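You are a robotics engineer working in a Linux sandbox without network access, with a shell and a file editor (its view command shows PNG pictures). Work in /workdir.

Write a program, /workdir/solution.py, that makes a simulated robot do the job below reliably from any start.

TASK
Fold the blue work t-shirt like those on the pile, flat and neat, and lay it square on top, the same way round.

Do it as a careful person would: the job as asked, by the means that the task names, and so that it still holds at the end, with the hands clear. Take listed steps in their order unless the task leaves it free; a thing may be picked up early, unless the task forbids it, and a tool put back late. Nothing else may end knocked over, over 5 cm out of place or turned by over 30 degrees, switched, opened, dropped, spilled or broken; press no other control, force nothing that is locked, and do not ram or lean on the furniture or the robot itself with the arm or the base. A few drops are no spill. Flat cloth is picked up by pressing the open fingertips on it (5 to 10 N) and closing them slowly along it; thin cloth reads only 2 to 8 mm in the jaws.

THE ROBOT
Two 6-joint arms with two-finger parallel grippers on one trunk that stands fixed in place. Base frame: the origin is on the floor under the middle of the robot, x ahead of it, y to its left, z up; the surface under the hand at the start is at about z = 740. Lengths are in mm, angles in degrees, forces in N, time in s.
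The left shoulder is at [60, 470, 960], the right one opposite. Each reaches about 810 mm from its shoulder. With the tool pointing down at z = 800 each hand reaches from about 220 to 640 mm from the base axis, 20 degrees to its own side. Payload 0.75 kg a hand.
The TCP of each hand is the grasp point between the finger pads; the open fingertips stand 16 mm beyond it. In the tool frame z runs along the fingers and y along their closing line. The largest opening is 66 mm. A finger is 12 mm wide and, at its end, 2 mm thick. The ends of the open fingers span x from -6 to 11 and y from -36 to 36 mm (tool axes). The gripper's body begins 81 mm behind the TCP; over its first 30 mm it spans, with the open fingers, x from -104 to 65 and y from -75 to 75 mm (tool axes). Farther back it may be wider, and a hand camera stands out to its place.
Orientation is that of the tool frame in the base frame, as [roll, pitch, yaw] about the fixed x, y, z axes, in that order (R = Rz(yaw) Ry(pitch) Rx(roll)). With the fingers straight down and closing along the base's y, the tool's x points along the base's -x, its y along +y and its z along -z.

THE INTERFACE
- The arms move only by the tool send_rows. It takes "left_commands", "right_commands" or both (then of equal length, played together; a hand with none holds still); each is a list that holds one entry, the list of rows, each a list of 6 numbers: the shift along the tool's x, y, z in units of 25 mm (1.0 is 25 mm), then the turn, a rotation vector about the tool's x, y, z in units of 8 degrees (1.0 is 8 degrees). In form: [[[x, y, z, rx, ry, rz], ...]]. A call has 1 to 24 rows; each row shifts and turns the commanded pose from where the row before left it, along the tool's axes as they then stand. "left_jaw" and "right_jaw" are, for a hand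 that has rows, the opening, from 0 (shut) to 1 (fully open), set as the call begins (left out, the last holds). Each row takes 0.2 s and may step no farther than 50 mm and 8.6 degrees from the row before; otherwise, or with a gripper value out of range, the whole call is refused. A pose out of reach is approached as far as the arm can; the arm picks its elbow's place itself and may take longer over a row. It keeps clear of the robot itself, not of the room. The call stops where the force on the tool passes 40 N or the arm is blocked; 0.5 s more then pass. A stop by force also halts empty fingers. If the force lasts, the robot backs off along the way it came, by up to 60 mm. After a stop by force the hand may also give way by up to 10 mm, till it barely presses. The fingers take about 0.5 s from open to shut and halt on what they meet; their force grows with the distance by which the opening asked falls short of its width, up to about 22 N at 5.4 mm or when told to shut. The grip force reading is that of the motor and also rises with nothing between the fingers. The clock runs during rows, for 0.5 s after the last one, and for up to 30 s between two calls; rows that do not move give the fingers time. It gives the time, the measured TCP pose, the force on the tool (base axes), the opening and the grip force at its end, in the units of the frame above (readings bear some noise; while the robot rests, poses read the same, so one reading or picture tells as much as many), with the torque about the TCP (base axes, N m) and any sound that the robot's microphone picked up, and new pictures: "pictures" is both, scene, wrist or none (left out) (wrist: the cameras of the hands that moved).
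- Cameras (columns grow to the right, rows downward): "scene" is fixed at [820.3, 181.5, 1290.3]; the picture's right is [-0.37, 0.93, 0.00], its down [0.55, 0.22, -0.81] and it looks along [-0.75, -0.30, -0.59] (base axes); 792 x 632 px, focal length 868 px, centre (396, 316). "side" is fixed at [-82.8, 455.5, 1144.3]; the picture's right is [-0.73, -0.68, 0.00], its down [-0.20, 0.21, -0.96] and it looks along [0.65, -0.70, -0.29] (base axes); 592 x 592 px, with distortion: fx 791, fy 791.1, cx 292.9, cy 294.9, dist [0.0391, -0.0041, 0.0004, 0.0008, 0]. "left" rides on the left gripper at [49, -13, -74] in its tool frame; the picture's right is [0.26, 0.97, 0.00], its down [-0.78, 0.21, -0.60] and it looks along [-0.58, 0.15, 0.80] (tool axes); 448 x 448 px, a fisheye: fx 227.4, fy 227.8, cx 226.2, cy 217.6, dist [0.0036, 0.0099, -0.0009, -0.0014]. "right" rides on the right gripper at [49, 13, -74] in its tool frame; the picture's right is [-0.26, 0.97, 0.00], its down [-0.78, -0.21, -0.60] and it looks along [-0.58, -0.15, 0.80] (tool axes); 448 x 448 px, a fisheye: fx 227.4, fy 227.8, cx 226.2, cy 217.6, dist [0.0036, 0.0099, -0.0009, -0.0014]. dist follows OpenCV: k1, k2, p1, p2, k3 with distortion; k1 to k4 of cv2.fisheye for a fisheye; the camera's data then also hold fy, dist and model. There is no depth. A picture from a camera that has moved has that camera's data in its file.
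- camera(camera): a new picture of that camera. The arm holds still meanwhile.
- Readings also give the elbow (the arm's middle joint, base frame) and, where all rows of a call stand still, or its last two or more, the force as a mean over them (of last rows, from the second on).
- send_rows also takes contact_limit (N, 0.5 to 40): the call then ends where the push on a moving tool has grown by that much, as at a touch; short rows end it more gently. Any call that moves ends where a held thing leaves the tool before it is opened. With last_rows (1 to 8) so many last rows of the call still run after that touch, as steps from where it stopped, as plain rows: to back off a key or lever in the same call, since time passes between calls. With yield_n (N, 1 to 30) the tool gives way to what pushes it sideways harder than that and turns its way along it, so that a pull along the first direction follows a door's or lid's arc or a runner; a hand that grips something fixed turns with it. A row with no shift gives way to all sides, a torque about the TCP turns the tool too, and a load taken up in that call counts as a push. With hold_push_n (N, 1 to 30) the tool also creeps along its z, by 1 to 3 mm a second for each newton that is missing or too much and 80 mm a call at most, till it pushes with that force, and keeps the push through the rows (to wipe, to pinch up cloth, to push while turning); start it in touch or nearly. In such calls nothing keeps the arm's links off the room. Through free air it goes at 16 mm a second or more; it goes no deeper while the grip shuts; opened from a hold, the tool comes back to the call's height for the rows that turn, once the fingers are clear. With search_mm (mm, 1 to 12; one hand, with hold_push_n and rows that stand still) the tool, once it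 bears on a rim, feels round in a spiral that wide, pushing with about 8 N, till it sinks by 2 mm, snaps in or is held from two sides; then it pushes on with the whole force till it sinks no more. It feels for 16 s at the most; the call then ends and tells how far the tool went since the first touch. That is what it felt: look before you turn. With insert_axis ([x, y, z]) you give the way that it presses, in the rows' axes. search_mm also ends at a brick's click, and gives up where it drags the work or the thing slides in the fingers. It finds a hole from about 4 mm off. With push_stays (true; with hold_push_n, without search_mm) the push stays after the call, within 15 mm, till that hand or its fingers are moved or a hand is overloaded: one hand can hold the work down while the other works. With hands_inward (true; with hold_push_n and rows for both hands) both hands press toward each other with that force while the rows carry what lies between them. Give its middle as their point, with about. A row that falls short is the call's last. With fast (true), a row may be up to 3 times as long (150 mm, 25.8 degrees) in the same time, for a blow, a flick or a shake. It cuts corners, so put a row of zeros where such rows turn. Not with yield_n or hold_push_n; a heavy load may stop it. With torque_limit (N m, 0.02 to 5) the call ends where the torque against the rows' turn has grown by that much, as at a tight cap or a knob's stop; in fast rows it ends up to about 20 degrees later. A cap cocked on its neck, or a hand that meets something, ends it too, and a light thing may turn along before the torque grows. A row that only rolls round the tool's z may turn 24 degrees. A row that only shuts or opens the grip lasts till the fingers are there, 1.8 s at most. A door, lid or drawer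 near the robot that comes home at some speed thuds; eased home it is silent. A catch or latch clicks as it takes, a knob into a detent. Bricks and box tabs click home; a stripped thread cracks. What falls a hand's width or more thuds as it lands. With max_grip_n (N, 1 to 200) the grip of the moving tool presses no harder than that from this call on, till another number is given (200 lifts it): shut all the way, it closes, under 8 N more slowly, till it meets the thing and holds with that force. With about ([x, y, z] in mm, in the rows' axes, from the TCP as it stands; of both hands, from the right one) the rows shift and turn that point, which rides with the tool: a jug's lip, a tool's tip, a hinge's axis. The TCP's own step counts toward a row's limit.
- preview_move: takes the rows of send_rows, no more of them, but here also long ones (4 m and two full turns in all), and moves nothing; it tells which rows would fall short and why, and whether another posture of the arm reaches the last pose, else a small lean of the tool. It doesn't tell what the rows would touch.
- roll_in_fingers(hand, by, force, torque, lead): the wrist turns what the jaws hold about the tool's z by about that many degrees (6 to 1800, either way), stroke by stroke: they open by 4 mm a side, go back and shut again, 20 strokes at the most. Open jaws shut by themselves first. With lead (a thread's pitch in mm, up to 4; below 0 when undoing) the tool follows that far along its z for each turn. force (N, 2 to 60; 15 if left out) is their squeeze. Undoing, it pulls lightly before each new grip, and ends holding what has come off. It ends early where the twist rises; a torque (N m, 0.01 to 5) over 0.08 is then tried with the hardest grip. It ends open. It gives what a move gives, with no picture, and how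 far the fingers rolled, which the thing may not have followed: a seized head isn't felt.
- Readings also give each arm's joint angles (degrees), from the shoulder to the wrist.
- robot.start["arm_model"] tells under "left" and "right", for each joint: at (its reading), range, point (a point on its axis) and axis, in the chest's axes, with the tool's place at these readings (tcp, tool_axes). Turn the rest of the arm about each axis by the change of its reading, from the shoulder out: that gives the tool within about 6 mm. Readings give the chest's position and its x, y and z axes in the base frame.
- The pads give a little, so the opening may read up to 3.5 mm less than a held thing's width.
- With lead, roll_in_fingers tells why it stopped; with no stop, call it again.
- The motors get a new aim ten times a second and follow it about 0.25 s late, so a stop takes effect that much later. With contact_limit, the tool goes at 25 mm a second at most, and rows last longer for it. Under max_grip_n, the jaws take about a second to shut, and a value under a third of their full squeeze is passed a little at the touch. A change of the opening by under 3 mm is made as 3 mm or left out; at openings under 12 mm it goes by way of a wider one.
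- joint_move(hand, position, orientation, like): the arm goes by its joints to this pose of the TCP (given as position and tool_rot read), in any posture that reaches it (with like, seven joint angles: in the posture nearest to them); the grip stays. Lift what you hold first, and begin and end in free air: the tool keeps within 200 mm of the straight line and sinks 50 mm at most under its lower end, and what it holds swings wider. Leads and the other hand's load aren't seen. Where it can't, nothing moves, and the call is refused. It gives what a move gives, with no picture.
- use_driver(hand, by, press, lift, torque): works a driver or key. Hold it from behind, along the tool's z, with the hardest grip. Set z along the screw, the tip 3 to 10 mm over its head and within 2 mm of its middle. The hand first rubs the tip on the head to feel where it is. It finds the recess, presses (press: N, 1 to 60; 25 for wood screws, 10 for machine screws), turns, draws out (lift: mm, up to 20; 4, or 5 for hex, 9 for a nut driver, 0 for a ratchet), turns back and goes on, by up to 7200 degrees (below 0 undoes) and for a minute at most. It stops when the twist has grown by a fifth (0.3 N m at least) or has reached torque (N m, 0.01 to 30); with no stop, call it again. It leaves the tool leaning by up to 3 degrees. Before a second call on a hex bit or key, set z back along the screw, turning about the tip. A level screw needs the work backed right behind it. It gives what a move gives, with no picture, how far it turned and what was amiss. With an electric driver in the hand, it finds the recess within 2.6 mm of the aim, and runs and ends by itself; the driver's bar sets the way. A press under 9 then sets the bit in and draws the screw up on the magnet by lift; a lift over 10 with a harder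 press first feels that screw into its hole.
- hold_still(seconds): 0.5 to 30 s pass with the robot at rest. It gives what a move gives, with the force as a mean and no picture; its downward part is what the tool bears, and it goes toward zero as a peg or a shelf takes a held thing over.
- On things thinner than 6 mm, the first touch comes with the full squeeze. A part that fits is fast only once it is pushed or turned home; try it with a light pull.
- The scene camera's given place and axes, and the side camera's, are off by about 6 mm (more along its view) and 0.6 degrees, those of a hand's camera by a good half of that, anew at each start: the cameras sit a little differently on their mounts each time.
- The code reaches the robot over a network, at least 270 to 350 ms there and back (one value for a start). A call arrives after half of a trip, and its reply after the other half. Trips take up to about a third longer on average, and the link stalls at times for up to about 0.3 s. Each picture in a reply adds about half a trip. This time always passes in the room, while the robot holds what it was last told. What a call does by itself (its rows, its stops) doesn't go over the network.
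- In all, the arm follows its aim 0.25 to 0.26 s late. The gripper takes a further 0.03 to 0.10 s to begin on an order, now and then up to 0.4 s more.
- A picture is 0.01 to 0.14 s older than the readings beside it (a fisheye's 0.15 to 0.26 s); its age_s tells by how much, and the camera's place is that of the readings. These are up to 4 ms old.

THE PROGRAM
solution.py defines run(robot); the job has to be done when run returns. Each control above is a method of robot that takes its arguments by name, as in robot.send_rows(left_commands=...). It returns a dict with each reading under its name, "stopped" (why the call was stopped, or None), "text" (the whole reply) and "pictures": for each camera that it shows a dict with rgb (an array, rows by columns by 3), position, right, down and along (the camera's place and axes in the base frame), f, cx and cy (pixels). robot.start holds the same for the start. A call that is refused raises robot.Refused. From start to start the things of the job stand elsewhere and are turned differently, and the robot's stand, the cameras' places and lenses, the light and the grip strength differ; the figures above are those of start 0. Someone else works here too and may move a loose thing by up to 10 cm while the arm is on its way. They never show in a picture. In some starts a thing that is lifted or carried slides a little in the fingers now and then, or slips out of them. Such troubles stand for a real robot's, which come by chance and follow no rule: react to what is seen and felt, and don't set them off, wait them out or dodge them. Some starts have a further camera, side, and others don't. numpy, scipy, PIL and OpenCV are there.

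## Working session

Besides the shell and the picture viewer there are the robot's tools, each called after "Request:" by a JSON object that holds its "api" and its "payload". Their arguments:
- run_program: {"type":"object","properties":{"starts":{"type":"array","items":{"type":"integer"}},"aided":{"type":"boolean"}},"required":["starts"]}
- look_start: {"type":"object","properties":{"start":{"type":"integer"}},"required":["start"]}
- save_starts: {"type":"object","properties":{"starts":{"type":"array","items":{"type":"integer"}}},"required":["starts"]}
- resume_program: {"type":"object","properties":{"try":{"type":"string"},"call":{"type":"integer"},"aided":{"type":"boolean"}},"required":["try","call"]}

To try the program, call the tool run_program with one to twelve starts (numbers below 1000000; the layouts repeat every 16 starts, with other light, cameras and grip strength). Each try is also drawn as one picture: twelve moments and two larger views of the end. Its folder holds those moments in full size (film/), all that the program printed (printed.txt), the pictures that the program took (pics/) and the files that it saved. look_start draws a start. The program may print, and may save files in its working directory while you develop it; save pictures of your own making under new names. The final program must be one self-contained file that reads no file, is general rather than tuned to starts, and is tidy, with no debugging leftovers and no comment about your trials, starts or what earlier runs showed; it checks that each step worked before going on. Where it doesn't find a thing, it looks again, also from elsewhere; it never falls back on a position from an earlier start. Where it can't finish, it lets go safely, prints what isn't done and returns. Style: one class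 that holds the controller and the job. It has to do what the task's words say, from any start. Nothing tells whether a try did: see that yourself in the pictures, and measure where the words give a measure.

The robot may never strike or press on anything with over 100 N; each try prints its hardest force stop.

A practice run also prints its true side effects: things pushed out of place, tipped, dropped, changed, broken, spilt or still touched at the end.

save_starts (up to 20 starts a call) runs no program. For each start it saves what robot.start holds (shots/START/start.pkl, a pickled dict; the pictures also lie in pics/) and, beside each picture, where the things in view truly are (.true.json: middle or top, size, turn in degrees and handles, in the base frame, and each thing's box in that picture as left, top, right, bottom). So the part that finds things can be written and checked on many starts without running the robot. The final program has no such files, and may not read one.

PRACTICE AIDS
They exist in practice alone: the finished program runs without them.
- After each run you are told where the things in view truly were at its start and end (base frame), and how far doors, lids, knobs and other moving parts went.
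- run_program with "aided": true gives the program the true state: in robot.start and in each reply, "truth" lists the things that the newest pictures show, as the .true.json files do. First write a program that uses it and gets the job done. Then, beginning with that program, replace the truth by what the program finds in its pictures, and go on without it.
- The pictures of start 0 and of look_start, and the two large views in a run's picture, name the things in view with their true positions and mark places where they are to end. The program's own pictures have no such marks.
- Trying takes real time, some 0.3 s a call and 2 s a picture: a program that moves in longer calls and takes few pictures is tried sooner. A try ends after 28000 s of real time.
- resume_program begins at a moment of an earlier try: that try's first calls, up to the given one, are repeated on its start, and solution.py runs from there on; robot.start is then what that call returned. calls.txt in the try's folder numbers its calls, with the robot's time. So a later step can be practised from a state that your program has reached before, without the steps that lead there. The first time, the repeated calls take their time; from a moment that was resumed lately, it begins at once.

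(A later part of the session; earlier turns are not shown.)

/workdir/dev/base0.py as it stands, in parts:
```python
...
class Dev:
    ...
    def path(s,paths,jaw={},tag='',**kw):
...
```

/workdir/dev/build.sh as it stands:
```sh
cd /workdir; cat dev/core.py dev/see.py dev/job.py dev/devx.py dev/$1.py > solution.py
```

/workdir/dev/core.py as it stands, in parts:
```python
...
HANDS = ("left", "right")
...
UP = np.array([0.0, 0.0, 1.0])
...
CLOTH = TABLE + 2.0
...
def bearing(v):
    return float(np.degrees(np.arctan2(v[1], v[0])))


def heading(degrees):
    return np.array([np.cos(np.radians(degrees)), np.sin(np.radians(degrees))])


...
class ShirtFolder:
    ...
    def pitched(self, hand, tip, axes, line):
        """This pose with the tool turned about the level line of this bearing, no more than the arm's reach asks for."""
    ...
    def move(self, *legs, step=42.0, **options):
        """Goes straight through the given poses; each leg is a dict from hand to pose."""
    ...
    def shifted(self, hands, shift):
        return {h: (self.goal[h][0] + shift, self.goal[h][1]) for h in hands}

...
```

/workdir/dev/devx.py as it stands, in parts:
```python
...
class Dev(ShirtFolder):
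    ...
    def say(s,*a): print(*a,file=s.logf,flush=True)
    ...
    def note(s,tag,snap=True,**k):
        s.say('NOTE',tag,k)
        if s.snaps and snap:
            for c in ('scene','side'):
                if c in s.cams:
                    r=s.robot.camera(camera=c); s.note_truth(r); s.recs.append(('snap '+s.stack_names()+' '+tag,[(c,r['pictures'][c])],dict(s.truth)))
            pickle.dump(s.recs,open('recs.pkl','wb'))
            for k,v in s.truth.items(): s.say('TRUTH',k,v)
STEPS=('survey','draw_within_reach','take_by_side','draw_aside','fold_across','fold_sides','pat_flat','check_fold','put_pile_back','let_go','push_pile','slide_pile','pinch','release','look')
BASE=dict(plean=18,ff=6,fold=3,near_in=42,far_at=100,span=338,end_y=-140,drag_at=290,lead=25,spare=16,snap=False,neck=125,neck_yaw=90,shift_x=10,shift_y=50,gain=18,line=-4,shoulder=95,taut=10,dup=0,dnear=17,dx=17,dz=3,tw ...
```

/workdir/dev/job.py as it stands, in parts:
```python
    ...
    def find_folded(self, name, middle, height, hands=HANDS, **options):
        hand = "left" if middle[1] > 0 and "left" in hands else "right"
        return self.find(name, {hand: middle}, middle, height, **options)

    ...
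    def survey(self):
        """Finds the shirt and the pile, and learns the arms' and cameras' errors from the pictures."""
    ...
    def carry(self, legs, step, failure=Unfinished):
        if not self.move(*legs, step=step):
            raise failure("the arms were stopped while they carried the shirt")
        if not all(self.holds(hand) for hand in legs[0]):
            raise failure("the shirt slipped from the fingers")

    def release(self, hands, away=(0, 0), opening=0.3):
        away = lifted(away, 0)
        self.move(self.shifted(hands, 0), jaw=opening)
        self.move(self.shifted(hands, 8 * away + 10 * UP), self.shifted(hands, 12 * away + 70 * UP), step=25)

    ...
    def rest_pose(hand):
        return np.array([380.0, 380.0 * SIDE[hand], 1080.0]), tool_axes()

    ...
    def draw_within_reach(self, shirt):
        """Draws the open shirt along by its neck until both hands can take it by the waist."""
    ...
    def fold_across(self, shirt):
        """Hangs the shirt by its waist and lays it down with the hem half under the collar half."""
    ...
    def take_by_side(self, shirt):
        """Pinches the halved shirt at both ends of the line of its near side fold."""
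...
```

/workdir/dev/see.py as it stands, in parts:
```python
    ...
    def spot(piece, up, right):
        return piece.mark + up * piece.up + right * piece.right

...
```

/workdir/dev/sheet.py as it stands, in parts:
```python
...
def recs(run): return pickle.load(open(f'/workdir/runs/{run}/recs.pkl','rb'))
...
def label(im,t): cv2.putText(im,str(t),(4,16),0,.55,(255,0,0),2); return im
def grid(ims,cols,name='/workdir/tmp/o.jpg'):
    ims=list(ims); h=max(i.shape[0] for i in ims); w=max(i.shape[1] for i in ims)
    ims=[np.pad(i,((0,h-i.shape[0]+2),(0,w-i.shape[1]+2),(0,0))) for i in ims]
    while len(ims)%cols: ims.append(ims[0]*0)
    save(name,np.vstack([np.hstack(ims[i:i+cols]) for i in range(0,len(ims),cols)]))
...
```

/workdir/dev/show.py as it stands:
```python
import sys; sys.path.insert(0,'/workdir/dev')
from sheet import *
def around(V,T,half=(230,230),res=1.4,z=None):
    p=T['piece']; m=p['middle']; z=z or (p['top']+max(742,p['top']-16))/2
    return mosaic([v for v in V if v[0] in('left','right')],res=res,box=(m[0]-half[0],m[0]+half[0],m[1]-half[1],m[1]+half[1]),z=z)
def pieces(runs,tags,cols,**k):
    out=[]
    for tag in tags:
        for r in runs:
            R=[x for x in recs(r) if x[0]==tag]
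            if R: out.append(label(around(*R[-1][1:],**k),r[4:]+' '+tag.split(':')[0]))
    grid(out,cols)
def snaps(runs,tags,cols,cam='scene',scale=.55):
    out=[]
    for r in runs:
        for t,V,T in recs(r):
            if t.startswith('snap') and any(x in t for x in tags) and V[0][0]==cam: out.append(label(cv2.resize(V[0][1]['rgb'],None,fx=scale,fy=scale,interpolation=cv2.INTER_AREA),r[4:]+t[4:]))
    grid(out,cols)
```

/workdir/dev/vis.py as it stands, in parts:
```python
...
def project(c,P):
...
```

```bash
cd /workdir; cat > dev/tab5.py <<'E'
import sys,re,ast,numpy as np
np.set_printoptions(precision=0,suppress=True,linewidth=220)
L=[l.rstrip() for l in open(f'/workdir/runs/{sys.argv[1]}/log.txt',errors='ignore')]
tip={};w={};F={}
for i,l in enumerate(L):
    if ' tip=' in l:
        h=l.split(' tip=')[0][-1]; tip[h]=np.array(re.search(r'tip=\[(.*?)\]',l).group(1).split(),float); w[h]=re.search(r' w=(\S+)',l).group(1); F[h]=np.array(re.search(r'F=\[(.*?)\]',l).group(1).split(),float)
    if l.startswith('NOTE') and i+1<len(L) and L[i+1].startswith('TRUTH shirt'):
        T=ast.literal_eval(L[i+1][L[i+1].index('{'):]); o=tip['r']
        C=np.array(T['corners'])-o; c=C[np.argmin(C[:,0]+C[:,2])]
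        print(f'{l[5:-3]:10s} l',tip['l']-o,w['r'],w['l'],'Fx',F['r'][0],F['l'][0],'foldcorner',c,'hem',*[np.array(p)-o for p in T['own_corners'][:3]],'neck',np.array(T['neck'])-o)
E
python3 dev/tab5.py 022_start8; cat > /tmp/s.py <<'E'
import sys; sys.path.insert(0,'/workdir/dev')
from show import *
r=sys.argv[1]; n=int(sys.argv[2]); size=1620//n
out=[]
for cam in ('side','scene'):
  for t,V,T in recs(r):
    if t.startswith('snap') and V[0][0]==cam:
        im=V[0][1]['rgb']; 
        if cam=='scene': im=im[:,100:732]
        out.append(label(cv2.resize(im,(size,size),interpolation=cv2.INTER_AREA),t[5:]))
grid(out,n)
E
python3 /tmp/s.py 022_start8 6
```

```text
base       l [240.  -3.  -4.] 6.4 5.6 Fx -1.0 -7.3 foldcorner [ -11.  -57. -320.] hem [274.  -4. -79.] [ 231.   15. -363.] [ 181.  -29. -456.] neck [ 312.  -19. -104.]
yaw-25     l [242.  -3.  -6.] 6.4 5.6 Fx -0.4 -5.5 foldcorner [ -17.  -51. -335.] hem [275.  -4. -82.] [ 231.    9. -367.] [ 176.  -32. -457.] neck [ 312.  -18. -107.]
yaw+25     l [240.  -3.  -6.] 6.4 5.6 Fx -1.5 -4.6 foldcorner [  -8.  -66. -331.] hem [273.  -3. -81.] [ 228.   19. -364.] [ 179.  -31. -457.] neck [ 311.  -19. -106.]
pitchY+20  l [240.  -2.  -6.] 6.4 5.6 Fx -2.4 -3.7 foldcorner [ -17.  -52. -326.] hem [273.  -2. -81.] [ 227.   25. -363.] [ 182.  -30. -458.] neck [ 311.  -19. -106.]
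pitchY-20  l [241.  -8.   3.] 6.4 5.6 Fx 2.0 -3.0 foldcorner [ -12.  -51. -318.] hem [276. -10. -72.] [ 240.    0. -359.] [ 186.  -36. -450.] neck [314. -24. -97.]
rollX+20   l [241.  -8.   2.] 6.4 5.6 Fx 0.8 -2.9 foldcorner [  -8.  -51. -323.] hem [276. -10. -72.] [ 241.    9. -358.] [ 192.  -35. -452.] neck [314. -25. -97.]
right-40   l [238.  -1.  34.] 6.4 5.6 Fx -1.9 -2.1 foldcorner [-14.  47. -70.] hem [277.  -2. -38.] [ 275.  -10. -326.] [ 244.  -43. -423.] neck [318. -11. -60.]
left-40    l [240.  -5. -55.] 6.4 5.6 Fx -1.5 8.9 foldcorner [ -29.  -71. -331.] hem [ 261.   -6. -135.] [ 177.   29. -403.] [ 100.  -27. -475.] neck [ 295.  -23. -162.]
taut-20    l [227.  -5. -20.] 6.4 5.6 Fx -2.5 1.5 foldcorner [ -19.  -71. -332.] hem [259.  -7. -96.] [ 212.   15. -380.] [ 151.  -31. -468.] neck [ 295.  -22. -122.]
taut15     l [253.  -3.  -4.] 6.4 5.6 Fx -0.7 -8.1 foldcorner [  -3.  -59. -335.] hem [285.  -4. -82.] [ 242.   12. -365.] [ 189.  -32. -456.] neck [ 322.  -22. -105.]
taut30     l [257.  -7.  -5.] 6.4 5.6 Fx 0.3 -10.5 foldcorner [  -4.  -56. -335.] hem [288. -11. -82.] [ 244.    7. -364.] [ 190.  -36. -455.] neck [ 325.  -29. -105.]
taut45     l [260. -11.  -3.] 6.4 5.6 Fx 4.5 -6.6 foldcorner [   1.  -54. -336.] hem [291. -14. -80.] [ 251.    4. -360.] [ 197.  -37. -452.] neck [ 329.  -33. -101.]
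```

View /workdir/tmp/o.jpg

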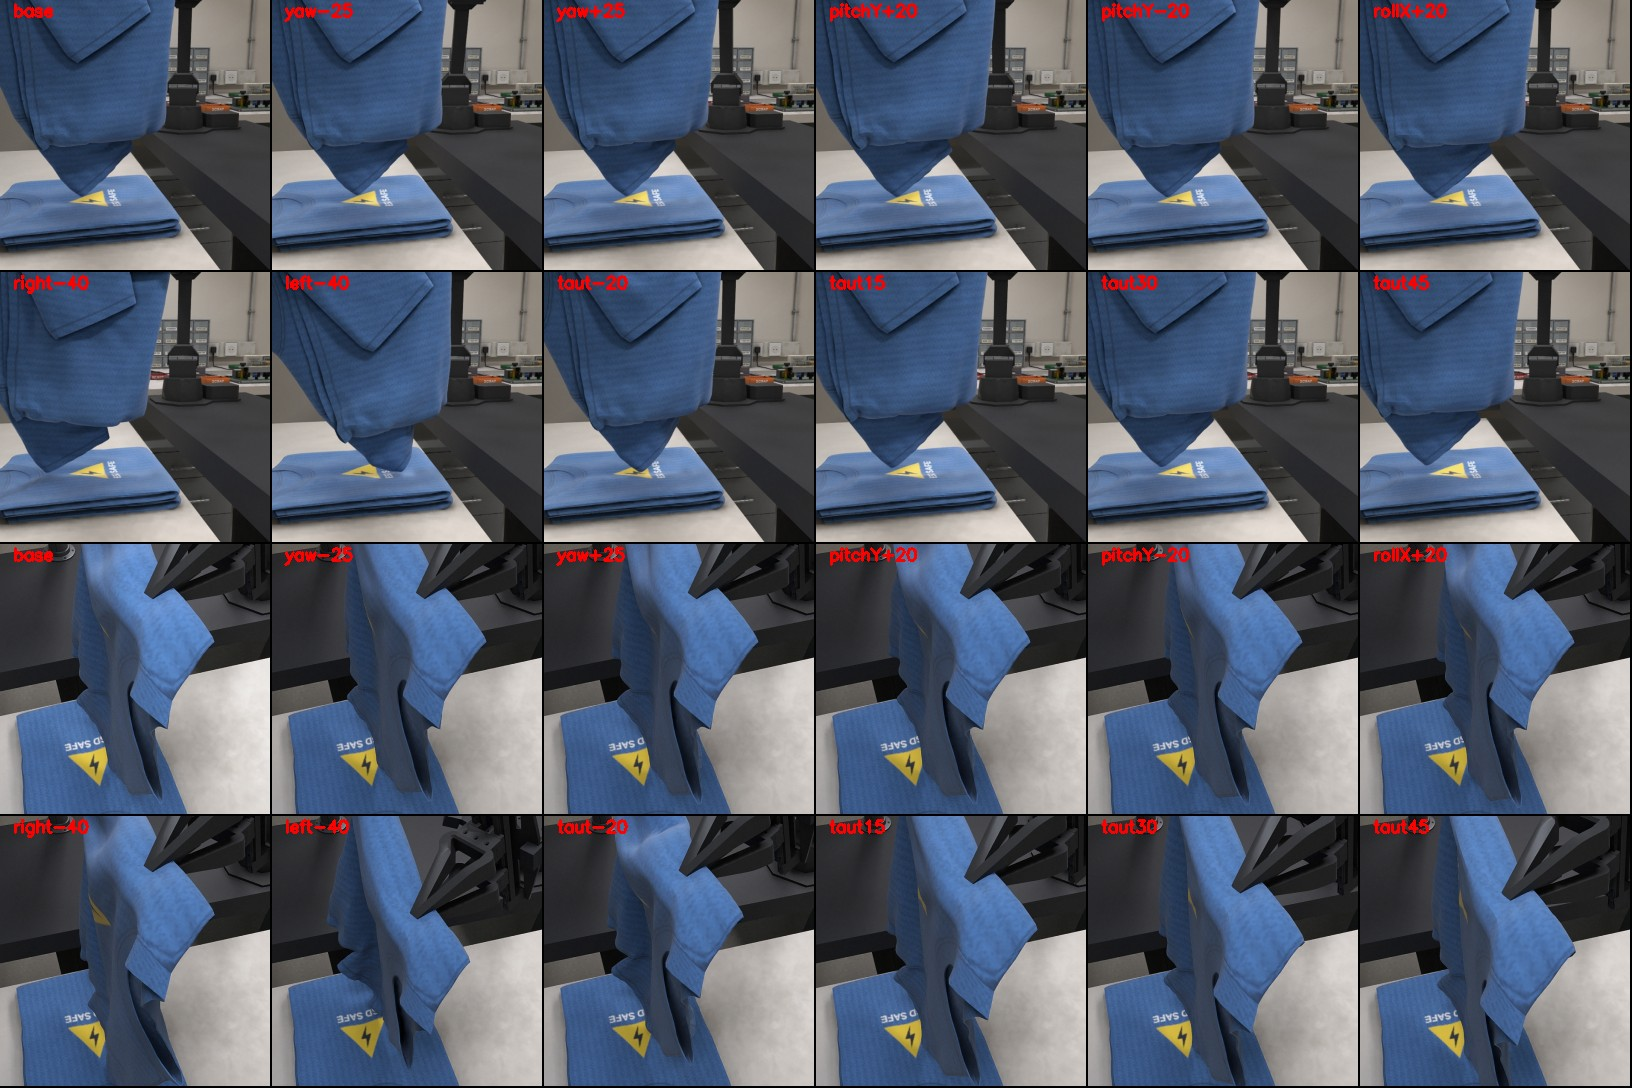

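```bash
cd /workdir; grep -A1 "NOTE right-40" runs/022_start8/log.txt | cut -c1-300; grep -B4 "NOTE right-40" runs/022_start8/log.txt | cut -c1-100; cp dev/job.py dev/job_x7.py; cp dev/job_x6.py dev/job.py; sed -i 's/end_y=-140,drag_at=290/drag=45,late=45,end_y=-140,drag_at=290/' dev/devx.py
cat > dev/e15.py <<'E'
def table_fold(self,hold):
    hold.span += self.V["taut"]
    pile=SimpleNamespace(**vars(self.pile)|dict(mark=np.array([386.,-36.]),angle=0.,up=heading(0),right=heading(-90),top=742.))
    up = (pile.low + pile.high) / 2 - hold.middle + self.V["dup"]
    def held(start, angle, height):
        return {h: self.pitched(h, *pose, angle) for h, pose in self.held(hold, start, angle, height).items()}
    def above(right, height, twist):
        return held(self.spot(pile, up, right), pile.angle + bearing((hold.span, twist)), pile.top + 8 + height)
    near, far, wide = pile.sides[0] + self.V["dnear"], pile.sides[1] + self.V["dx"], pile.width + self.V["dz"]
    tw, tw2, dip = self.V["twist"], self.V["twist2"], self.V["dip"]
    self.carry([held(hold.start + [15, 0], hold.angle, CLOTH + 70), held(hold.start + [30, 20], hold.angle - 5, CLOTH + 330),
                held(hold.start + [10, 90], hold.angle/2, CLOTH + 500), above(far - 210, wide + 225, tw2)], 32)
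    self.move(self.shifted(HANDS,0),hold=2); self.note('hung')
    self.carry([above(far - 184, wide + 175, tw2), above(far, wide, tw), above(far, wide - dip, tw)], 22)
    self.carry([above(far - 110, wide - 110 - dip / 3, (tw + tw2) / 2), above(near + 30, 42, tw2), above(near, 18, tw2)], 22)
    self.release(HANDS, -pile.right)
    self.move(self.shifted(["left"], 80 * UP), {"left": self.rest_pose("left")})
    self.find_folded("unpatted shirt", pile.mark, 764, doubt=8)
def run(robot):
    d=Dev(robot); d.V=dict(BASE)
    d.V.update({12:dict(dip=0),7:dict(dip=0,drag=60,late=60),0:dict(dip=45,drag=60,late=35),5:dict(dip=45,neck_yaw=0,gain=-15),8:dict(drag=30,late=50)}.get(d.lay,{})); d.say('V',d.V)
    table_fold(d,d.take_by_side(d.fold_across(d.draw_within_reach(d.survey()))))
E
sh dev/build.sh e15; python3 dev/fake.py 13 2>&1 | tail -3
```

```text
NOTE right-40 {}
TRUTH shirt {'centre': [413.0, 12.0, 1089.0], 'corners': [[594.0, 1.0, 1241.0], [613.0, 27.0, 1098.0], [250.0, 68.0, 1157.0], [236.0, 15.0, 1227.0]], 'top_z': 1275.0, 'own_corners': [[541.0, 19.0, 1189.0], [539.0, 11.0, 901.0], [508.0, -22.0, 804.0], [474.0, 27.0, 1065.0]], 'lies_open': 0.08, 'neck'
TRUTH upper {'centre': [422.0, -34.0, 769.0], 'size': [286.0, 372.0, 20.0], 'yaw': -89.0, 'tilt': 0,
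TRUTH lower {'centre': [285.0, 824.0, 745.0], 'size': [54.0, 36.0, 9.0], 'yaw': 4.0, 'tilt': 0, 'foo
                         #91 t=213.4 l tip=[ 502.6   19.8 1261.2] err=[-0.1  0.3 -1.5] lean=73 F=[-2
                         #91 t=213.4 r tip=[ 264.1   21.2 1226.7] err=[-0.9 -1.5 -0.6] lean=53 F=[-1
NOTE right-40 {}
calls 33 clock 86
```

Request:
{"api": "run_program", "payload": {"starts": [13,8,12,4,0,7,1,5], "aided": true}}

```text
start 13: the program ran to its end; ended at 109 s after 41 calls; force stops 0; side effects: none; picture: runs/023_start13/film.png
truly, at the start (base frame, mm): blue work t-shirt middle [438.0, 106.0, 744.0], its own corners (two of the hem, then the upper outer ends) [[238.0, -264.0, 742.0], [605.0, -251.0, 742.0], [694.0, 300.0, 742.0], [211.0, 278.0, 658.0]], the middle of its top edge [445.0, 416.0, 742.0], 78% lying open
truly, at the end (base frame, mm): blue work t-shirt middle [406.0, -12.0, 752.0], its own corners (two of the hem, then the upper outer ends) [[509.0, 25.0, 743.0], [539.0, -67.0, 750.0], [476.0, 20.0, 741.0], [457.0, -43.0, 748.0]], the middle of its top edge [590.0, -17.0, 742.0], 30% lying open

start 8: the program crashed; ended at 119 s after 48 calls; force stops 0; side effects: shirt is still touched; picture: runs/023_start8/film.png
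truly, at the start (base frame, mm): blue work t-shirt middle [438.0, 56.0, 744.0], its own corners (two of the hem, then the upper outer ends) [[238.0, -314.0, 742.0], [605.0, -302.0, 742.0], [695.0, 250.0, 742.0], [211.0, 228.0, 658.0]], the middle of its top edge [445.0, 366.0, 742.0], 78% lying open; folded blue t-shirt middle [461.0, -492.0, 769.0], turned -90.0 degrees; folded blue t-shirt middle [455.0, -486.0, 750.0], turned -92.0 degrees
truly, at the end (base frame, mm): blue work t-shirt middle [398.0, -21.0, 754.0], its own corners (two of the hem, then the upper outer ends) [[543.0, 35.0, 742.0], [527.0, -57.0, 742.0], [456.0, 8.0, 741.0], [436.0, -61.0, 751.0]], the middle of its top edge [576.0, -17.0, 742.0], 26% lying open
Traceback (most recent call last):
  File "solution.py", line 982, in run
    table_fold(d,d.take_by_side(d.fold_across(d.draw_within_reach(d.survey()))))
    ~~~~~~~~~~^^^^^^^^^^^^^^^^^^^^^^^^^^^^^^^^^^^^^^^^^^^^^^^^^^^^^^^^^^^^^^^^^^
  File "solution.py", line 975, in table_fold
    self.carry([above(far - 110, wide - 110 - dip / 3, (tw + tw2) / 2), above(near + 30, 42, tw2), above(near, 18, tw2)], 22)
    ~~~~~~~~~~^^^^^^^^^^^^^^^^^^^^^^^^^^^^^^^^^^^^^^^^^^^^^^^^^^^^^^^^^^^^^^^^^^^^^^^^^^^^^^^^^^^^^^^^^^^^^^^^^^^^^^^^^^^^^^^
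  File "solution.py", line 661, in carry
    raise failure("the arms were stopped while they carried the shirt")
<run_path>.Unfinished: the arms were stopped while they carried the shirt

start 12: the program crashed; ended at 125 s after 48 calls; force stops 0; side effects: shirt is still touched; picture: runs/023_start12/film.png
truly, at the start (base frame, mm): blue work t-shirt middle [438.0, 56.0, 744.0], its own corners (two of the hem, then the upper outer ends) [[238.0, -314.0, 742.0], [605.0, -302.0, 742.0], [695.0, 250.0, 742.0], [211.0, 228.0, 658.0]], the middle of its top edge [445.0, 366.0, 742.0], 78% lying open; folded blue t-shirt middle [551.0, -494.0, 769.0], turned -88.0 degrees; folded blue t-shirt middle [545.0, -489.0, 750.0], turned -90.0 degrees
truly, at the end (base frame, mm): blue work t-shirt middle [396.0, -20.0, 754.0], its own corners (two of the hem, then the upper outer ends) [[526.0, 31.0, 741.0], [521.0, -48.0, 747.0], [463.0, 10.0, 741.0], [426.0, -62.0, 752.0]], the middle of its top edge [582.0, -21.0, 743.0], 28% lying open
Traceback (most recent call last):
  File "solution.py", line 982, in run
    table_fold(d,d.take_by_side(d.fold_across(d.draw_within_reach(d.survey()))))
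    ~~~~~~~~~~^^^^^^^^^^^^^^^^^^^^^^^^^^^^^^^^^^^^^^^^^^^^^^^^^^^^^^^^^^^^^^^^^^
  File "solution.py", line 975, in table_fold
    self.carry([above(far - 110, wide - 110 - dip / 3, (tw + tw2) / 2), above(near + 30, 42, tw2), above(near, 18, tw2)], 22)
    ~~~~~~~~~~^^^^^^^^^^^^^^^^^^^^^^^^^^^^^^^^^^^^^^^^^^^^^^^^^^^^^^^^^^^^^^^^^^^^^^^^^^^^^^^^^^^^^^^^^^^^^^^^^^^^^^^^^^^^^^^
  File "solution.py", line 661, in carry
    raise failure("the arms were stopped while they carried the shirt")
<run_path>.Unfinished: the arms were stopped while they carried the shirt

start 4: the program crashed; ended at 124 s after 48 calls; force stops 0; side effects: shirt is still touched; picture: runs/023_start4/film.png
truly, at the start (base frame, mm): blue work t-shirt middle [438.0, 6.0, 744.0], its own corners (two of the hem, then the upper outer ends) [[238.0, -364.0, 742.0], [605.0, -352.0, 742.0], [695.0, 200.0, 742.0], [211.0, 178.0, 658.0]], the middle of its top edge [445.0, 316.0, 742.0], 78% lying open; folded blue t-shirt middle [513.0, -540.0, 769.0], turned -90.0 degrees; folded blue t-shirt middle [507.0, -534.0, 750.0], turned -93.0 degrees
truly, at the end (base frame, mm): blue work t-shirt middle [400.0, -17.0, 756.0], its own corners (two of the hem, then the upper outer ends) [[525.0, 45.0, 741.0], [515.0, -34.0, 759.0], [468.0, 3.0, 741.0], [435.0, -56.0, 754.0]], the middle of its top edge [579.0, -18.0, 745.0], 26% lying open
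Traceback (most recent call last):
  File "solution.py", line 982, in run
    table_fold(d,d.take_by_side(d.fold_across(d.draw_within_reach(d.survey()))))
    ~~~~~~~~~~^^^^^^^^^^^^^^^^^^^^^^^^^^^^^^^^^^^^^^^^^^^^^^^^^^^^^^^^^^^^^^^^^^
  File "solution.py", line 975, in table_fold
    self.carry([above(far - 110, wide - 110 - dip / 3, (tw + tw2) / 2), above(near + 30, 42, tw2), above(near, 18, tw2)], 22)
    ~~~~~~~~~~^^^^^^^^^^^^^^^^^^^^^^^^^^^^^^^^^^^^^^^^^^^^^^^^^^^^^^^^^^^^^^^^^^^^^^^^^^^^^^^^^^^^^^^^^^^^^^^^^^^^^^^^^^^^^^^
  File "solution.py", line 661, in carry
    raise failure("the arms were stopped while they carried the shirt")
<run_path>.Unfinished: the arms were stopped while they carried the shirt

start 0: the program crashed; ended at 124 s after 49 calls; force stops 0; side effects: shirt is still touched; picture: runs/023_start0/film.png
truly, at the start (base frame, mm): blue work t-shirt middle [438.0, 6.0, 744.0], its own corners (two of the hem, then the upper outer ends) [[238.0, -364.0, 742.0], [605.0, -352.0, 742.0], [695.0, 200.0, 742.0], [211.0, 178.0, 658.0]], the middle of its top edge [445.0, 316.0, 742.0], 78% lying open
truly, at the end (base frame, mm): blue work t-shirt middle [402.0, -22.0, 755.0], its own corners (two of the hem, then the upper outer ends) [[548.0, 17.0, 742.0], [542.0, -70.0, 742.0], [476.0, -8.0, 741.0], [449.0, -60.0, 758.0]], the middle of its top edge [576.0, -13.0, 742.0], 27% lying open
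Traceback (most recent call last):
  File "solution.py", line 982, in run
    table_fold(d,d.take_by_side(d.fold_across(d.draw_within_reach(d.survey()))))
    ~~~~~~~~~~^^^^^^^^^^^^^^^^^^^^^^^^^^^^^^^^^^^^^^^^^^^^^^^^^^^^^^^^^^^^^^^^^^
  File "solution.py", line 975, in table_fold
    self.carry([above(far - 110, wide - 110 - dip / 3, (tw + tw2) / 2), above(near + 30, 42, tw2), above(near, 18, tw2)], 22)
    ~~~~~~~~~~^^^^^^^^^^^^^^^^^^^^^^^^^^^^^^^^^^^^^^^^^^^^^^^^^^^^^^^^^^^^^^^^^^^^^^^^^^^^^^^^^^^^^^^^^^^^^^^^^^^^^^^^^^^^^^^
  File "solution.py", line 661, in carry
    raise failure("the arms were stopped while they carried the shirt")
<run_path>.Unfinished: the arms were stopped while they carried the shirt

start 7: the program crashed; ended at 128 s after 49 calls; force stops 0; side effects: shirt is still touched; picture: runs/023_start7/film.png
truly, at the start (base frame, mm): blue work t-shirt middle [438.0, -44.0, 744.0], its own corners (two of the hem, then the upper outer ends) [[238.0, -414.0, 742.0], [605.0, -402.0, 742.0], [695.0, 150.0, 742.0], [211.0, 128.0, 658.0]], the middle of its top edge [445.0, 266.0, 742.0], 78% lying open
truly, at the end (base frame, mm): blue work t-shirt middle [400.0, -21.0, 756.0], its own corners (two of the hem, then the upper outer ends) [[536.0, 31.0, 742.0], [532.0, -27.0, 742.0], [461.0, -10.0, 741.0], [428.0, -63.0, 757.0]], the middle of its top edge [575.0, -21.0, 742.0], 25% lying open
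Traceback (most recent call last):
  File "solution.py", line 982, in run
    table_fold(d,d.take_by_side(d.fold_across(d.draw_within_reach(d.survey()))))
    ~~~~~~~~~~^^^^^^^^^^^^^^^^^^^^^^^^^^^^^^^^^^^^^^^^^^^^^^^^^^^^^^^^^^^^^^^^^^
  File "solution.py", line 975, in table_fold
    self.carry([above(far - 110, wide - 110 - dip / 3, (tw + tw2) / 2), above(near + 30, 42, tw2), above(near, 18, tw2)], 22)
    ~~~~~~~~~~^^^^^^^^^^^^^^^^^^^^^^^^^^^^^^^^^^^^^^^^^^^^^^^^^^^^^^^^^^^^^^^^^^^^^^^^^^^^^^^^^^^^^^^^^^^^^^^^^^^^^^^^^^^^^^^
  File "solution.py", line 661, in carry
    raise failure("the arms were stopped while they carried the shirt")
<run_path>.Unfinished: the arms were stopped while they carried the shirt

start 1: the program crashed; ended at 132 s after 49 calls; force stops 0; side effects: shirt is still touched; picture: runs/023_start1/film.png
truly, at the start (base frame, mm): blue work t-shirt middle [438.0, -94.0, 744.0], its own corners (two of the hem, then the upper outer ends) [[238.0, -464.0, 742.0], [605.0, -451.0, 742.0], [694.0, 100.0, 742.0], [211.0, 78.0, 658.0]], the middle of its top edge [445.0, 216.0, 742.0], 78% lying open
truly, at the end (base frame, mm): blue work t-shirt middle [399.0, -19.0, 753.0], its own corners (two of the hem, then the upper outer ends) [[549.0, 45.0, 742.0], [530.0, -35.0, 741.0], [471.0, 43.0, 741.0], [449.0, -71.0, 749.0]], the middle of its top edge [578.0, -13.0, 742.0], 26% lying open
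Traceback (most recent call last):
  File "solution.py", line 982, in run
    table_fold(d,d.take_by_side(d.fold_across(d.draw_within_reach(d.survey()))))
    ~~~~~~~~~~^^^^^^^^^^^^^^^^^^^^^^^^^^^^^^^^^^^^^^^^^^^^^^^^^^^^^^^^^^^^^^^^^^
  File "solution.py", line 975, in table_fold
    self.carry([above(far - 110, wide - 110 - dip / 3, (tw + tw2) / 2), above(near + 30, 42, tw2), above(near, 18, tw2)], 22)
    ~~~~~~~~~~^^^^^^^^^^^^^^^^^^^^^^^^^^^^^^^^^^^^^^^^^^^^^^^^^^^^^^^^^^^^^^^^^^^^^^^^^^^^^^^^^^^^^^^^^^^^^^^^^^^^^^^^^^^^^^^
  File "solution.py", line 661, in carry
    raise failure("the arms were stopped while they carried the shirt")
<run_path>.Unfinished: the arms were stopped while they carried the shirt

start 5: the program crashed; ended at 132 s after 48 calls; force stops 0; side effects: shirt is still touched; picture: runs/023_start5/film.png
truly, at the start (base frame, mm): blue work t-shirt middle [438.0, -94.0, 744.0], its own corners (two of the hem, then the upper outer ends) [[238.0, -464.0, 742.0], [605.0, -452.0, 742.0], [695.0, 100.0, 742.0], [211.0, 78.0, 658.0]], the middle of its top edge [445.0, 216.0, 742.0], 78% lying open; folded blue t-shirt middle [516.0, -625.0, 769.0], turned -90.0 degrees; folded blue t-shirt middle [510.0, -619.0, 750.0], turned -92.0 degrees
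truly, at the end (base frame, mm): blue work t-shirt middle [418.0, -18.0, 757.0], its own corners (two of the hem, then the upper outer ends) [[531.0, 95.0, 752.0], [555.0, 10.0, 741.0], [493.0, 18.0, 741.0], [464.0, -61.0, 760.0]], the middle of its top edge [587.0, -33.0, 742.0], 24% lying open
Traceback (most recent call last):
  File "solution.py", line 982, in run
    table_fold(d,d.take_by_side(d.fold_across(d.draw_within_reach(d.survey()))))
    ~~~~~~~~~~^^^^^^^^^^^^^^^^^^^^^^^^^^^^^^^^^^^^^^^^^^^^^^^^^^^^^^^^^^^^^^^^^^
  File "solution.py", line 975, in table_fold
    self.carry([above(far - 110, wide - 110 - dip / 3, (tw + tw2) / 2), above(near + 30, 42, tw2), above(near, 18, tw2)], 22)
    ~~~~~~~~~~^^^^^^^^^^^^^^^^^^^^^^^^^^^^^^^^^^^^^^^^^^^^^^^^^^^^^^^^^^^^^^^^^^^^^^^^^^^^^^^^^^^^^^^^^^^^^^^^^^^^^^^^^^^^^^^
  File "solution.py", line 661, in carry
    raise failure("the arms were stopped while they carried the shirt")
<run_path>.Unfinished: the arms were stopped while they carried the shirt
```

```bash
cd /workdir; for k in 13 12 1 5 8 4 0 7; do python3 dev/tab5.py 023_start$k; done; python3 dev/tab4.py 023 13 12 1 5 8 4 0 7 | grep " H "; cat > /tmp/f.py <<'E'
import sys; sys.path.insert(0,'/workdir/dev')
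from show import *
runs=[sys.argv[1]+'_start%s'%k for k in sys.argv[3:]]
pieces(runs,[sys.argv[2]],4,half=(240,200),res=1.0)
E
python3 /tmp/f.py 023 ':unpatted shirt' 13 12 1 5 8 4 0 7
```

```text
hung       l [264.  14.  -1.] 6.2 5.9 Fx -0.9 -7.5 foldcorner [-27.  45. -47.] hem [254.  15. -92.] [ 295.   19. -335.] [ 233.  -15. -465.] neck [ 340.  -11. -113.]
hung       l [255.  14.  -3.] 5.6 5.6 Fx -0.4 -8.7 foldcorner [   4.  -46. -371.] hem [272.  10. -87.] [ 268.    7. -368.] [ 222.  -18. -472.] neck [ 336.   -2. -113.]
hung       l [240.  15.  -3.] 5.5 6.3 Fx -1.5 -6.6 foldcorner [   6.  -63. -341.] hem [278.  14. -73.] [ 267.   10. -364.] [ 213.  -17. -458.] neck [315.  -8. -99.]
hung       l [247.  16.   1.] 4.7 7.1 Fx -1.7 -4.4 foldcorner [  23.  -63. -367.] hem [276.  10.  -0.] [ 295.   20. -368.] [ 227.  -51. -462.] neck [ 330.   12. -112.]
hung       l [244.  16.  -6.] 6.8 6.4 Fx -2.3 -7.0 foldcorner [   4.  -58. -357.] hem [279.  10. -82.] [ 261.   12. -368.] [ 202.  -14. -472.] neck [ 321.    6. -114.]
hung       l [251.  14.  -8.] 5.8 5.8 Fx -1.5 -6.7 foldcorner [-27.  52. -21.] hem [266.   8. -72.] [ 262.   19. -357.] [ 213.  -39. -457.] neck [ 318.   17. -109.]
hung       l [247.  16.   1.] 6.5 6.0 Fx -2.1 -5.2 foldcorner [-26.  40. -60.] hem [285.  18. -93.] [ 273.   25. -347.] [ 206.  -30. -459.] neck [ 319.   20. -102.]
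hung       l [241.  13.  -0.] 6.1 6.5 Fx 0.1 -8.4 foldcorner [   6.  -69. -359.] hem [275.   8. -74.] [ 260.   14. -374.] [ 199.  -42. -458.] neck [ 317.    7. -110.]
   H hem [  82. -227.] [ 90. 189.] neck [191.  10.] low -162.0 ideal 145.0 tri 95.4 mark [442.  27.] top 799.0
   H hem [ 118. -198.] [112. 234.] neck [192.   0.] low -160.0 ideal 149.0 tri 98.2 mark [431.  30.] top 780.0
   H hem [ 147. -210.] [100. 226.] neck [187. -11.] low -144.0 ideal 181.0 tri 97.2 mark [435.  23.] top 791.0
   H hem [ 136. -153.] [141. 139.] neck [182.   9.] low -155.0 ideal 159.0 tri 96.3 mark [435.   7.] top 792.0
   H hem [ 151. -205.] [ 89. 196.] neck [187.   4.] low -139.0 ideal 191.0 tri 97.1 mark [436.  30.] top 788.0
   H hem [ 125. -199.] [117. 108.] neck [186.   2.] low -157.0 ideal 155.0 tri 98.0 mark [432.  24.] top 790.0
   H hem [ 157. -192.] [118. 174.] neck [198.  -2.] low -140.0 ideal 189.0 tri 99.4 mark [437.  -3.] top 796.0
   H hem [ 141. -194.] [113. 144.] neck [183.  -2.] low -157.0 ideal 155.0 tri 99.2 mark [426.  11.] top 790.0
```

View /workdir/tmp/o.jpg

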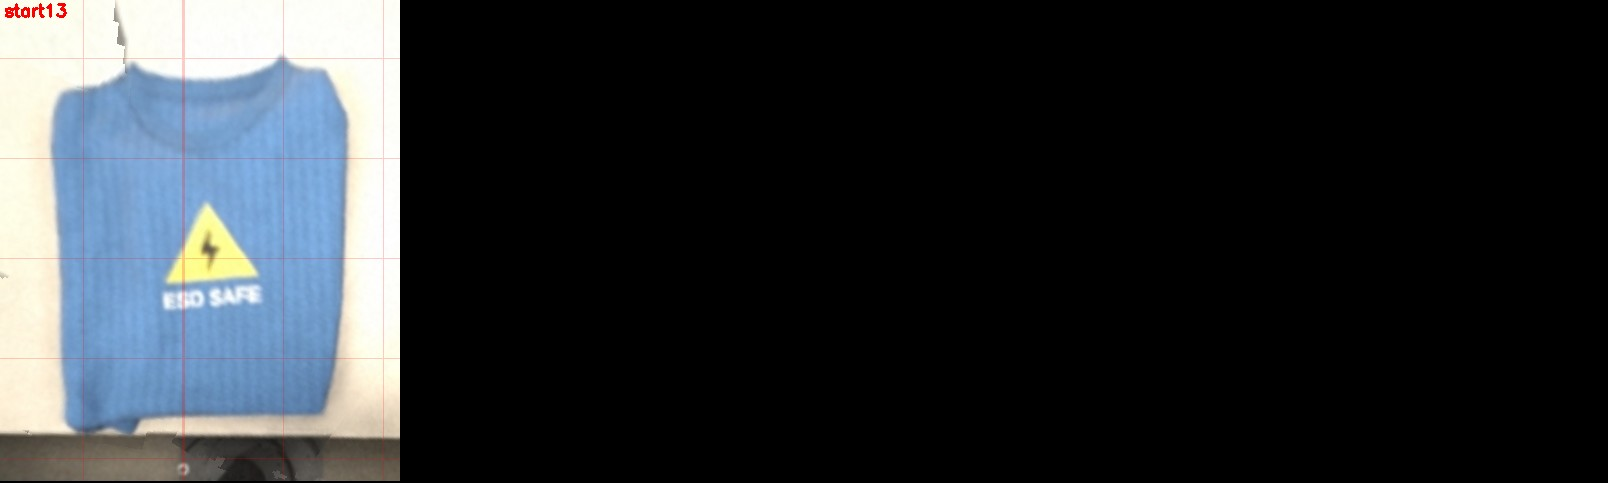

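```bash
cd /workdir; for k in 8 12 4 5; do grep TEXT runs/023_start$k/log.txt | cut -c1-420; tail -2 runs/023_start$k/log.txt | cut -c1-200; done; python3 - <<'E'
import sys,glob; sys.path.insert(0,'/workdir/dev')
from show import *
out=[]
for k in (13,12,1,5,8,4,0,7):
    im=cv2.imread(f'runs/023_start{k}/film.png')[600:1000,70:570,::-1]
    out.append(label(cv2.resize(im,(400,320),interpolation=cv2.INTER_AREA),k))
for k in (13,12,1,5,8,4,0,7):
    V=[V for t,V,T in recs(f'023_start{k}') if t.startswith('snap') and V[0][0]=='scene'][-1]
    out.append(label(cv2.resize(V[0][1]['rgb'],(400,320),interpolation=cv2.INTER_AREA),k))
grid(out,4)
E
```

```text
   TEXT right hand out of reach, approached as far as the arm can: row 18 (row 18: the arm would meet the robot's body; short by 11.0 mm and 0.0 degrees)
                         #48 t=119.2 l tip=[500.4  99.8 759.9] err=[0. 0. 0.] lean=25 F=[ 5.7 -7.  -2.4] w=6.0 g=13.0 q=[ 48.  74. -28.  47.  64.] 
                         #48 t=119.2 r tip=[262.3  78.4 777.9] err=[0. 0. 0.] lean=25 F=[ -1.5 -10.3   1.9] w=6.4 g=19.4 q=[ 55.  58. -29.  64.  85.] 
   TEXT right hand out of reach, approached as far as the arm can: row 19 (row 19: the arm would meet the robot's body; short by 6.0 mm and 0.0 degrees)
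                         #48 t=124.5 l tip=[503.7  97.5 756.5] err=[0. 0. 0.] lean=24 F=[ 7.2 -8.  -2.2] w=5.3 g=26.4 q=[ 49.  73. -26.  46.  64.] 
                         #48 t=124.5 r tip=[254.6  80.9 774.6] err=[0. 0. 0.] lean=26 F=[ -1.1 -13.    4.7] w=5.6 g=25.8 q=[ 54.  58. -25.  66.  83.] 
   TEXT right hand out of reach, approached as far as the arm can: row 18 (row 18: the arm would meet the robot's body; short by 12.0 mm and 0.0 degrees)
                         #48 t=123.5 l tip=[504.5  95.7 754.9] err=[0. 0. 0.] lean=25 F=[ 5.3 -6.8 -1.2] w=5.8 g=26.7 q=[ 49.  72. -28.  49.  68.] 
                         #48 t=123.5 r tip=[257.1  76.7 776.4] err=[0. 0. 0.] lean=26 F=[ -0.9 -11.7   1.9] w=5.7 g=27.9 q=[ 54.  59. -33.  66.  87.] 
   TEXT right hand out of reach, approached as far as the arm can: row 18 (row 18: the arm would meet the robot's body; short by 17.0 mm and 0.0 degrees)
                         #48 t=132.1 l tip=[499.2  96.7 757.3] err=[0. 0. 0.] lean=24 F=[ 6.9 -8.5 -1.4] w=7.1 g=14.2 q=[ 48.  74. -25.  44.  67.] 
                         #48 t=132.1 r tip=[261.6  70.5 773.6] err=[0. 0. 0.] lean=26 F=[ -1.1 -11.    2.2] w=4.3 g=21.8 q=[ 53.  60. -32.  62.  90.] 
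```

View /workdir/tmp/o.jpg

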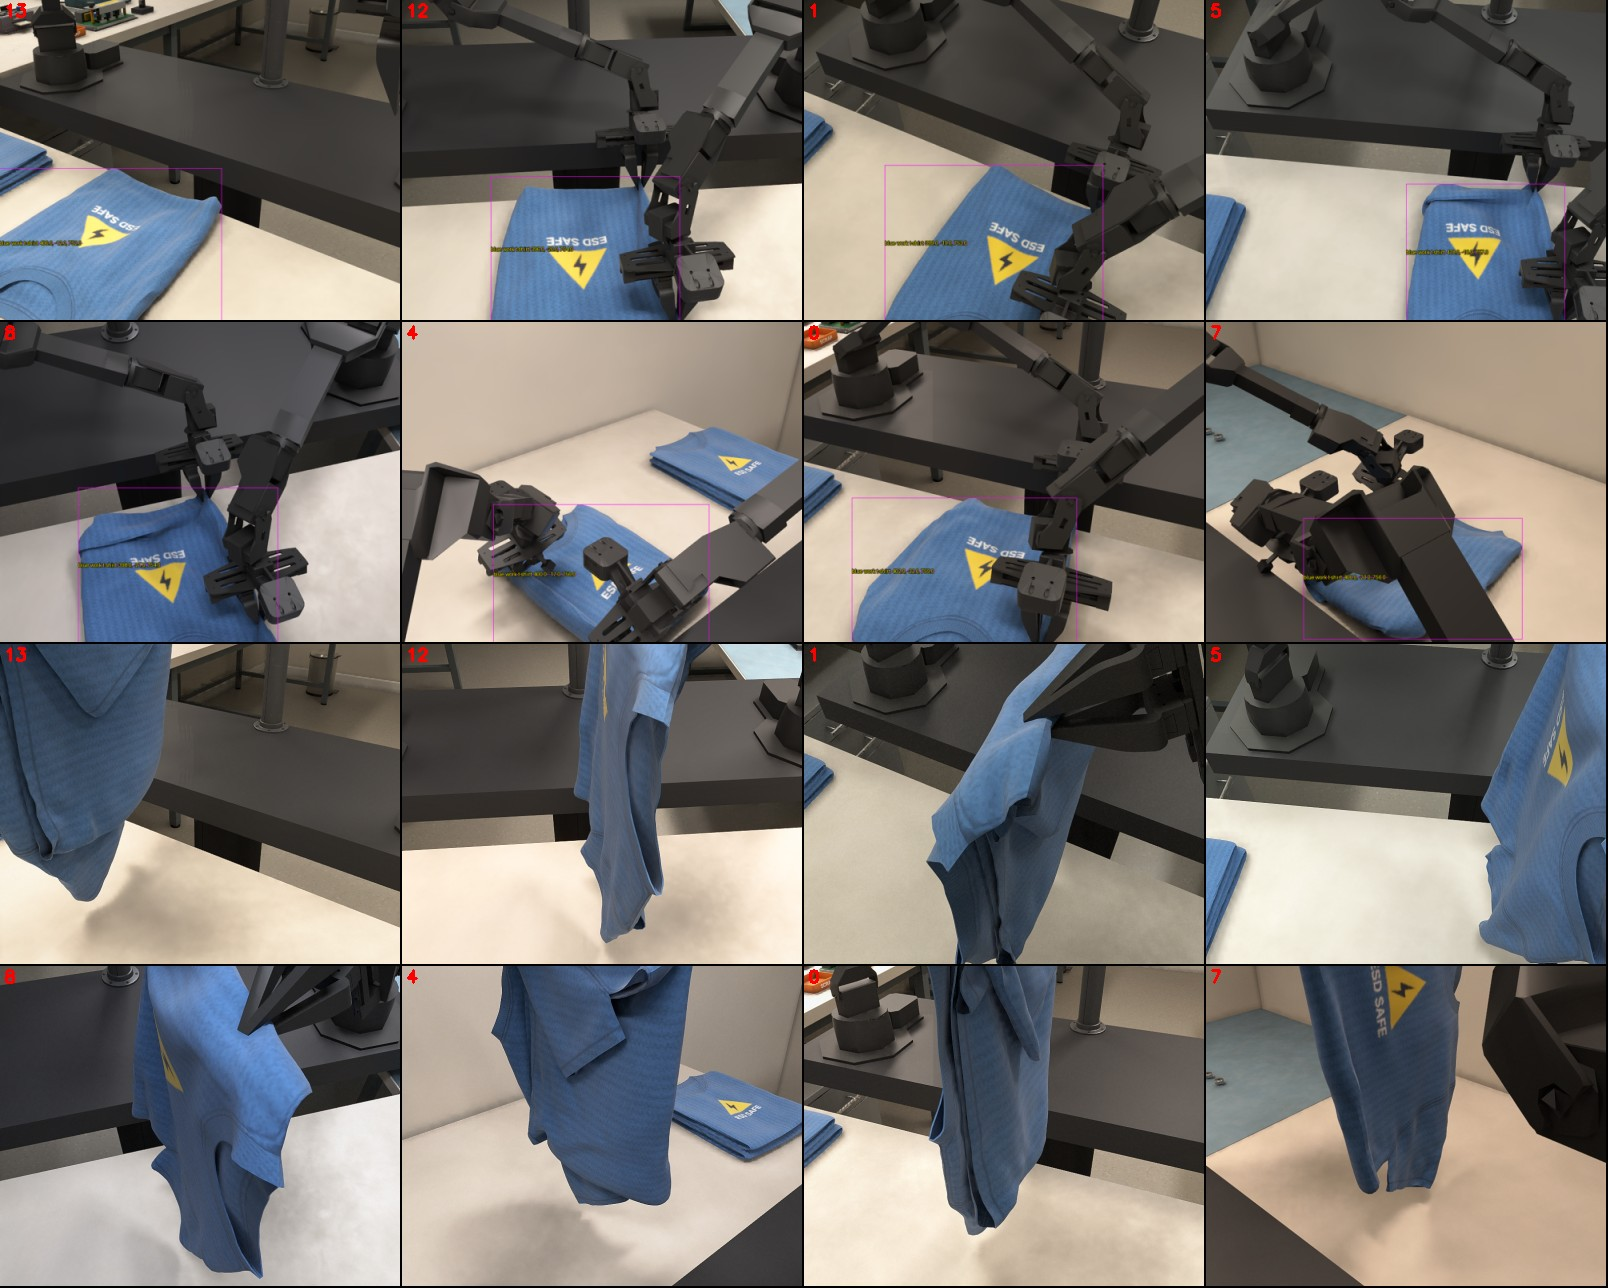

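```bash
cd /workdir; python3 - <<'E'
import sys,glob; sys.path.insert(0,'/workdir/dev')
from show import *
out=[]
for r in ('023_start13','023_start12','023_start8','023_start5','019_start8','019_start4'):
    t,V,T=[x for x in recs(r) if x[0]=='fold_across:shirt'][-1]
    for n,c in V:
        if n=='right' or len(out)%3==0:
            u,v,ok=project(c,np.array([[570.,-70,760]])); u,v=int(u[0]),int(v[0])
            im=np.pad(c['rgb'],((80,80),(80,80),(0,0)))[v+10:v+150,u+10:u+150]
            out.append(label(cv2.resize(im,(270,270),interpolation=cv2.INTER_CUBIC),r[2:]+n[0]))
grid(out,6)
E
ls runs/023_start8/film runs/023_start12/film runs/023_start5/film; cp tmp/o.jpg tmp/o1.jpg; python3 - <<'E'
import sys,glob; sys.path.insert(0,'/workdir/dev')
from show import *
out=[]
for k in (13,12,8,5):
    F=sorted(glob.glob(f'runs/023_start{k}/film/*'))
    for f in F[5:9] if k!=13 else F[4:8]:
        out.append(label(cv2.resize(cv2.imread(f)[:,70:570,::-1],(400,320),interpolation=cv2.INTER_AREA),str(k)+' '+f[-10:-4]))
grid(out,4)
E
```

```text
runs/023_start12/film:
00_0s.png
01_12s.png
02_28s.png
03_33s.png
04_43s.png
05_54s.png
06_65s.png
07_77s.png
08_95s.png
09_101s.png
10_115s.png
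11_125s.png

runs/023_start5/film:
00_0s.png
01_12s.png
02_28s.png
03_42s.png
04_55s.png
05_67s.png
06_73s.png
07_85s.png
08_96s.png
09_111s.png
10_122s.png
11_132s.png

runs/023_start8/film:
00_0s.png
01_12s.png
02_18s.png
03_33s.png
04_46s.png
05_54s.png
06_65s.png
07_75s.png
08_92s.png
09_106s.png
10_109s.png
11_119s.png
```

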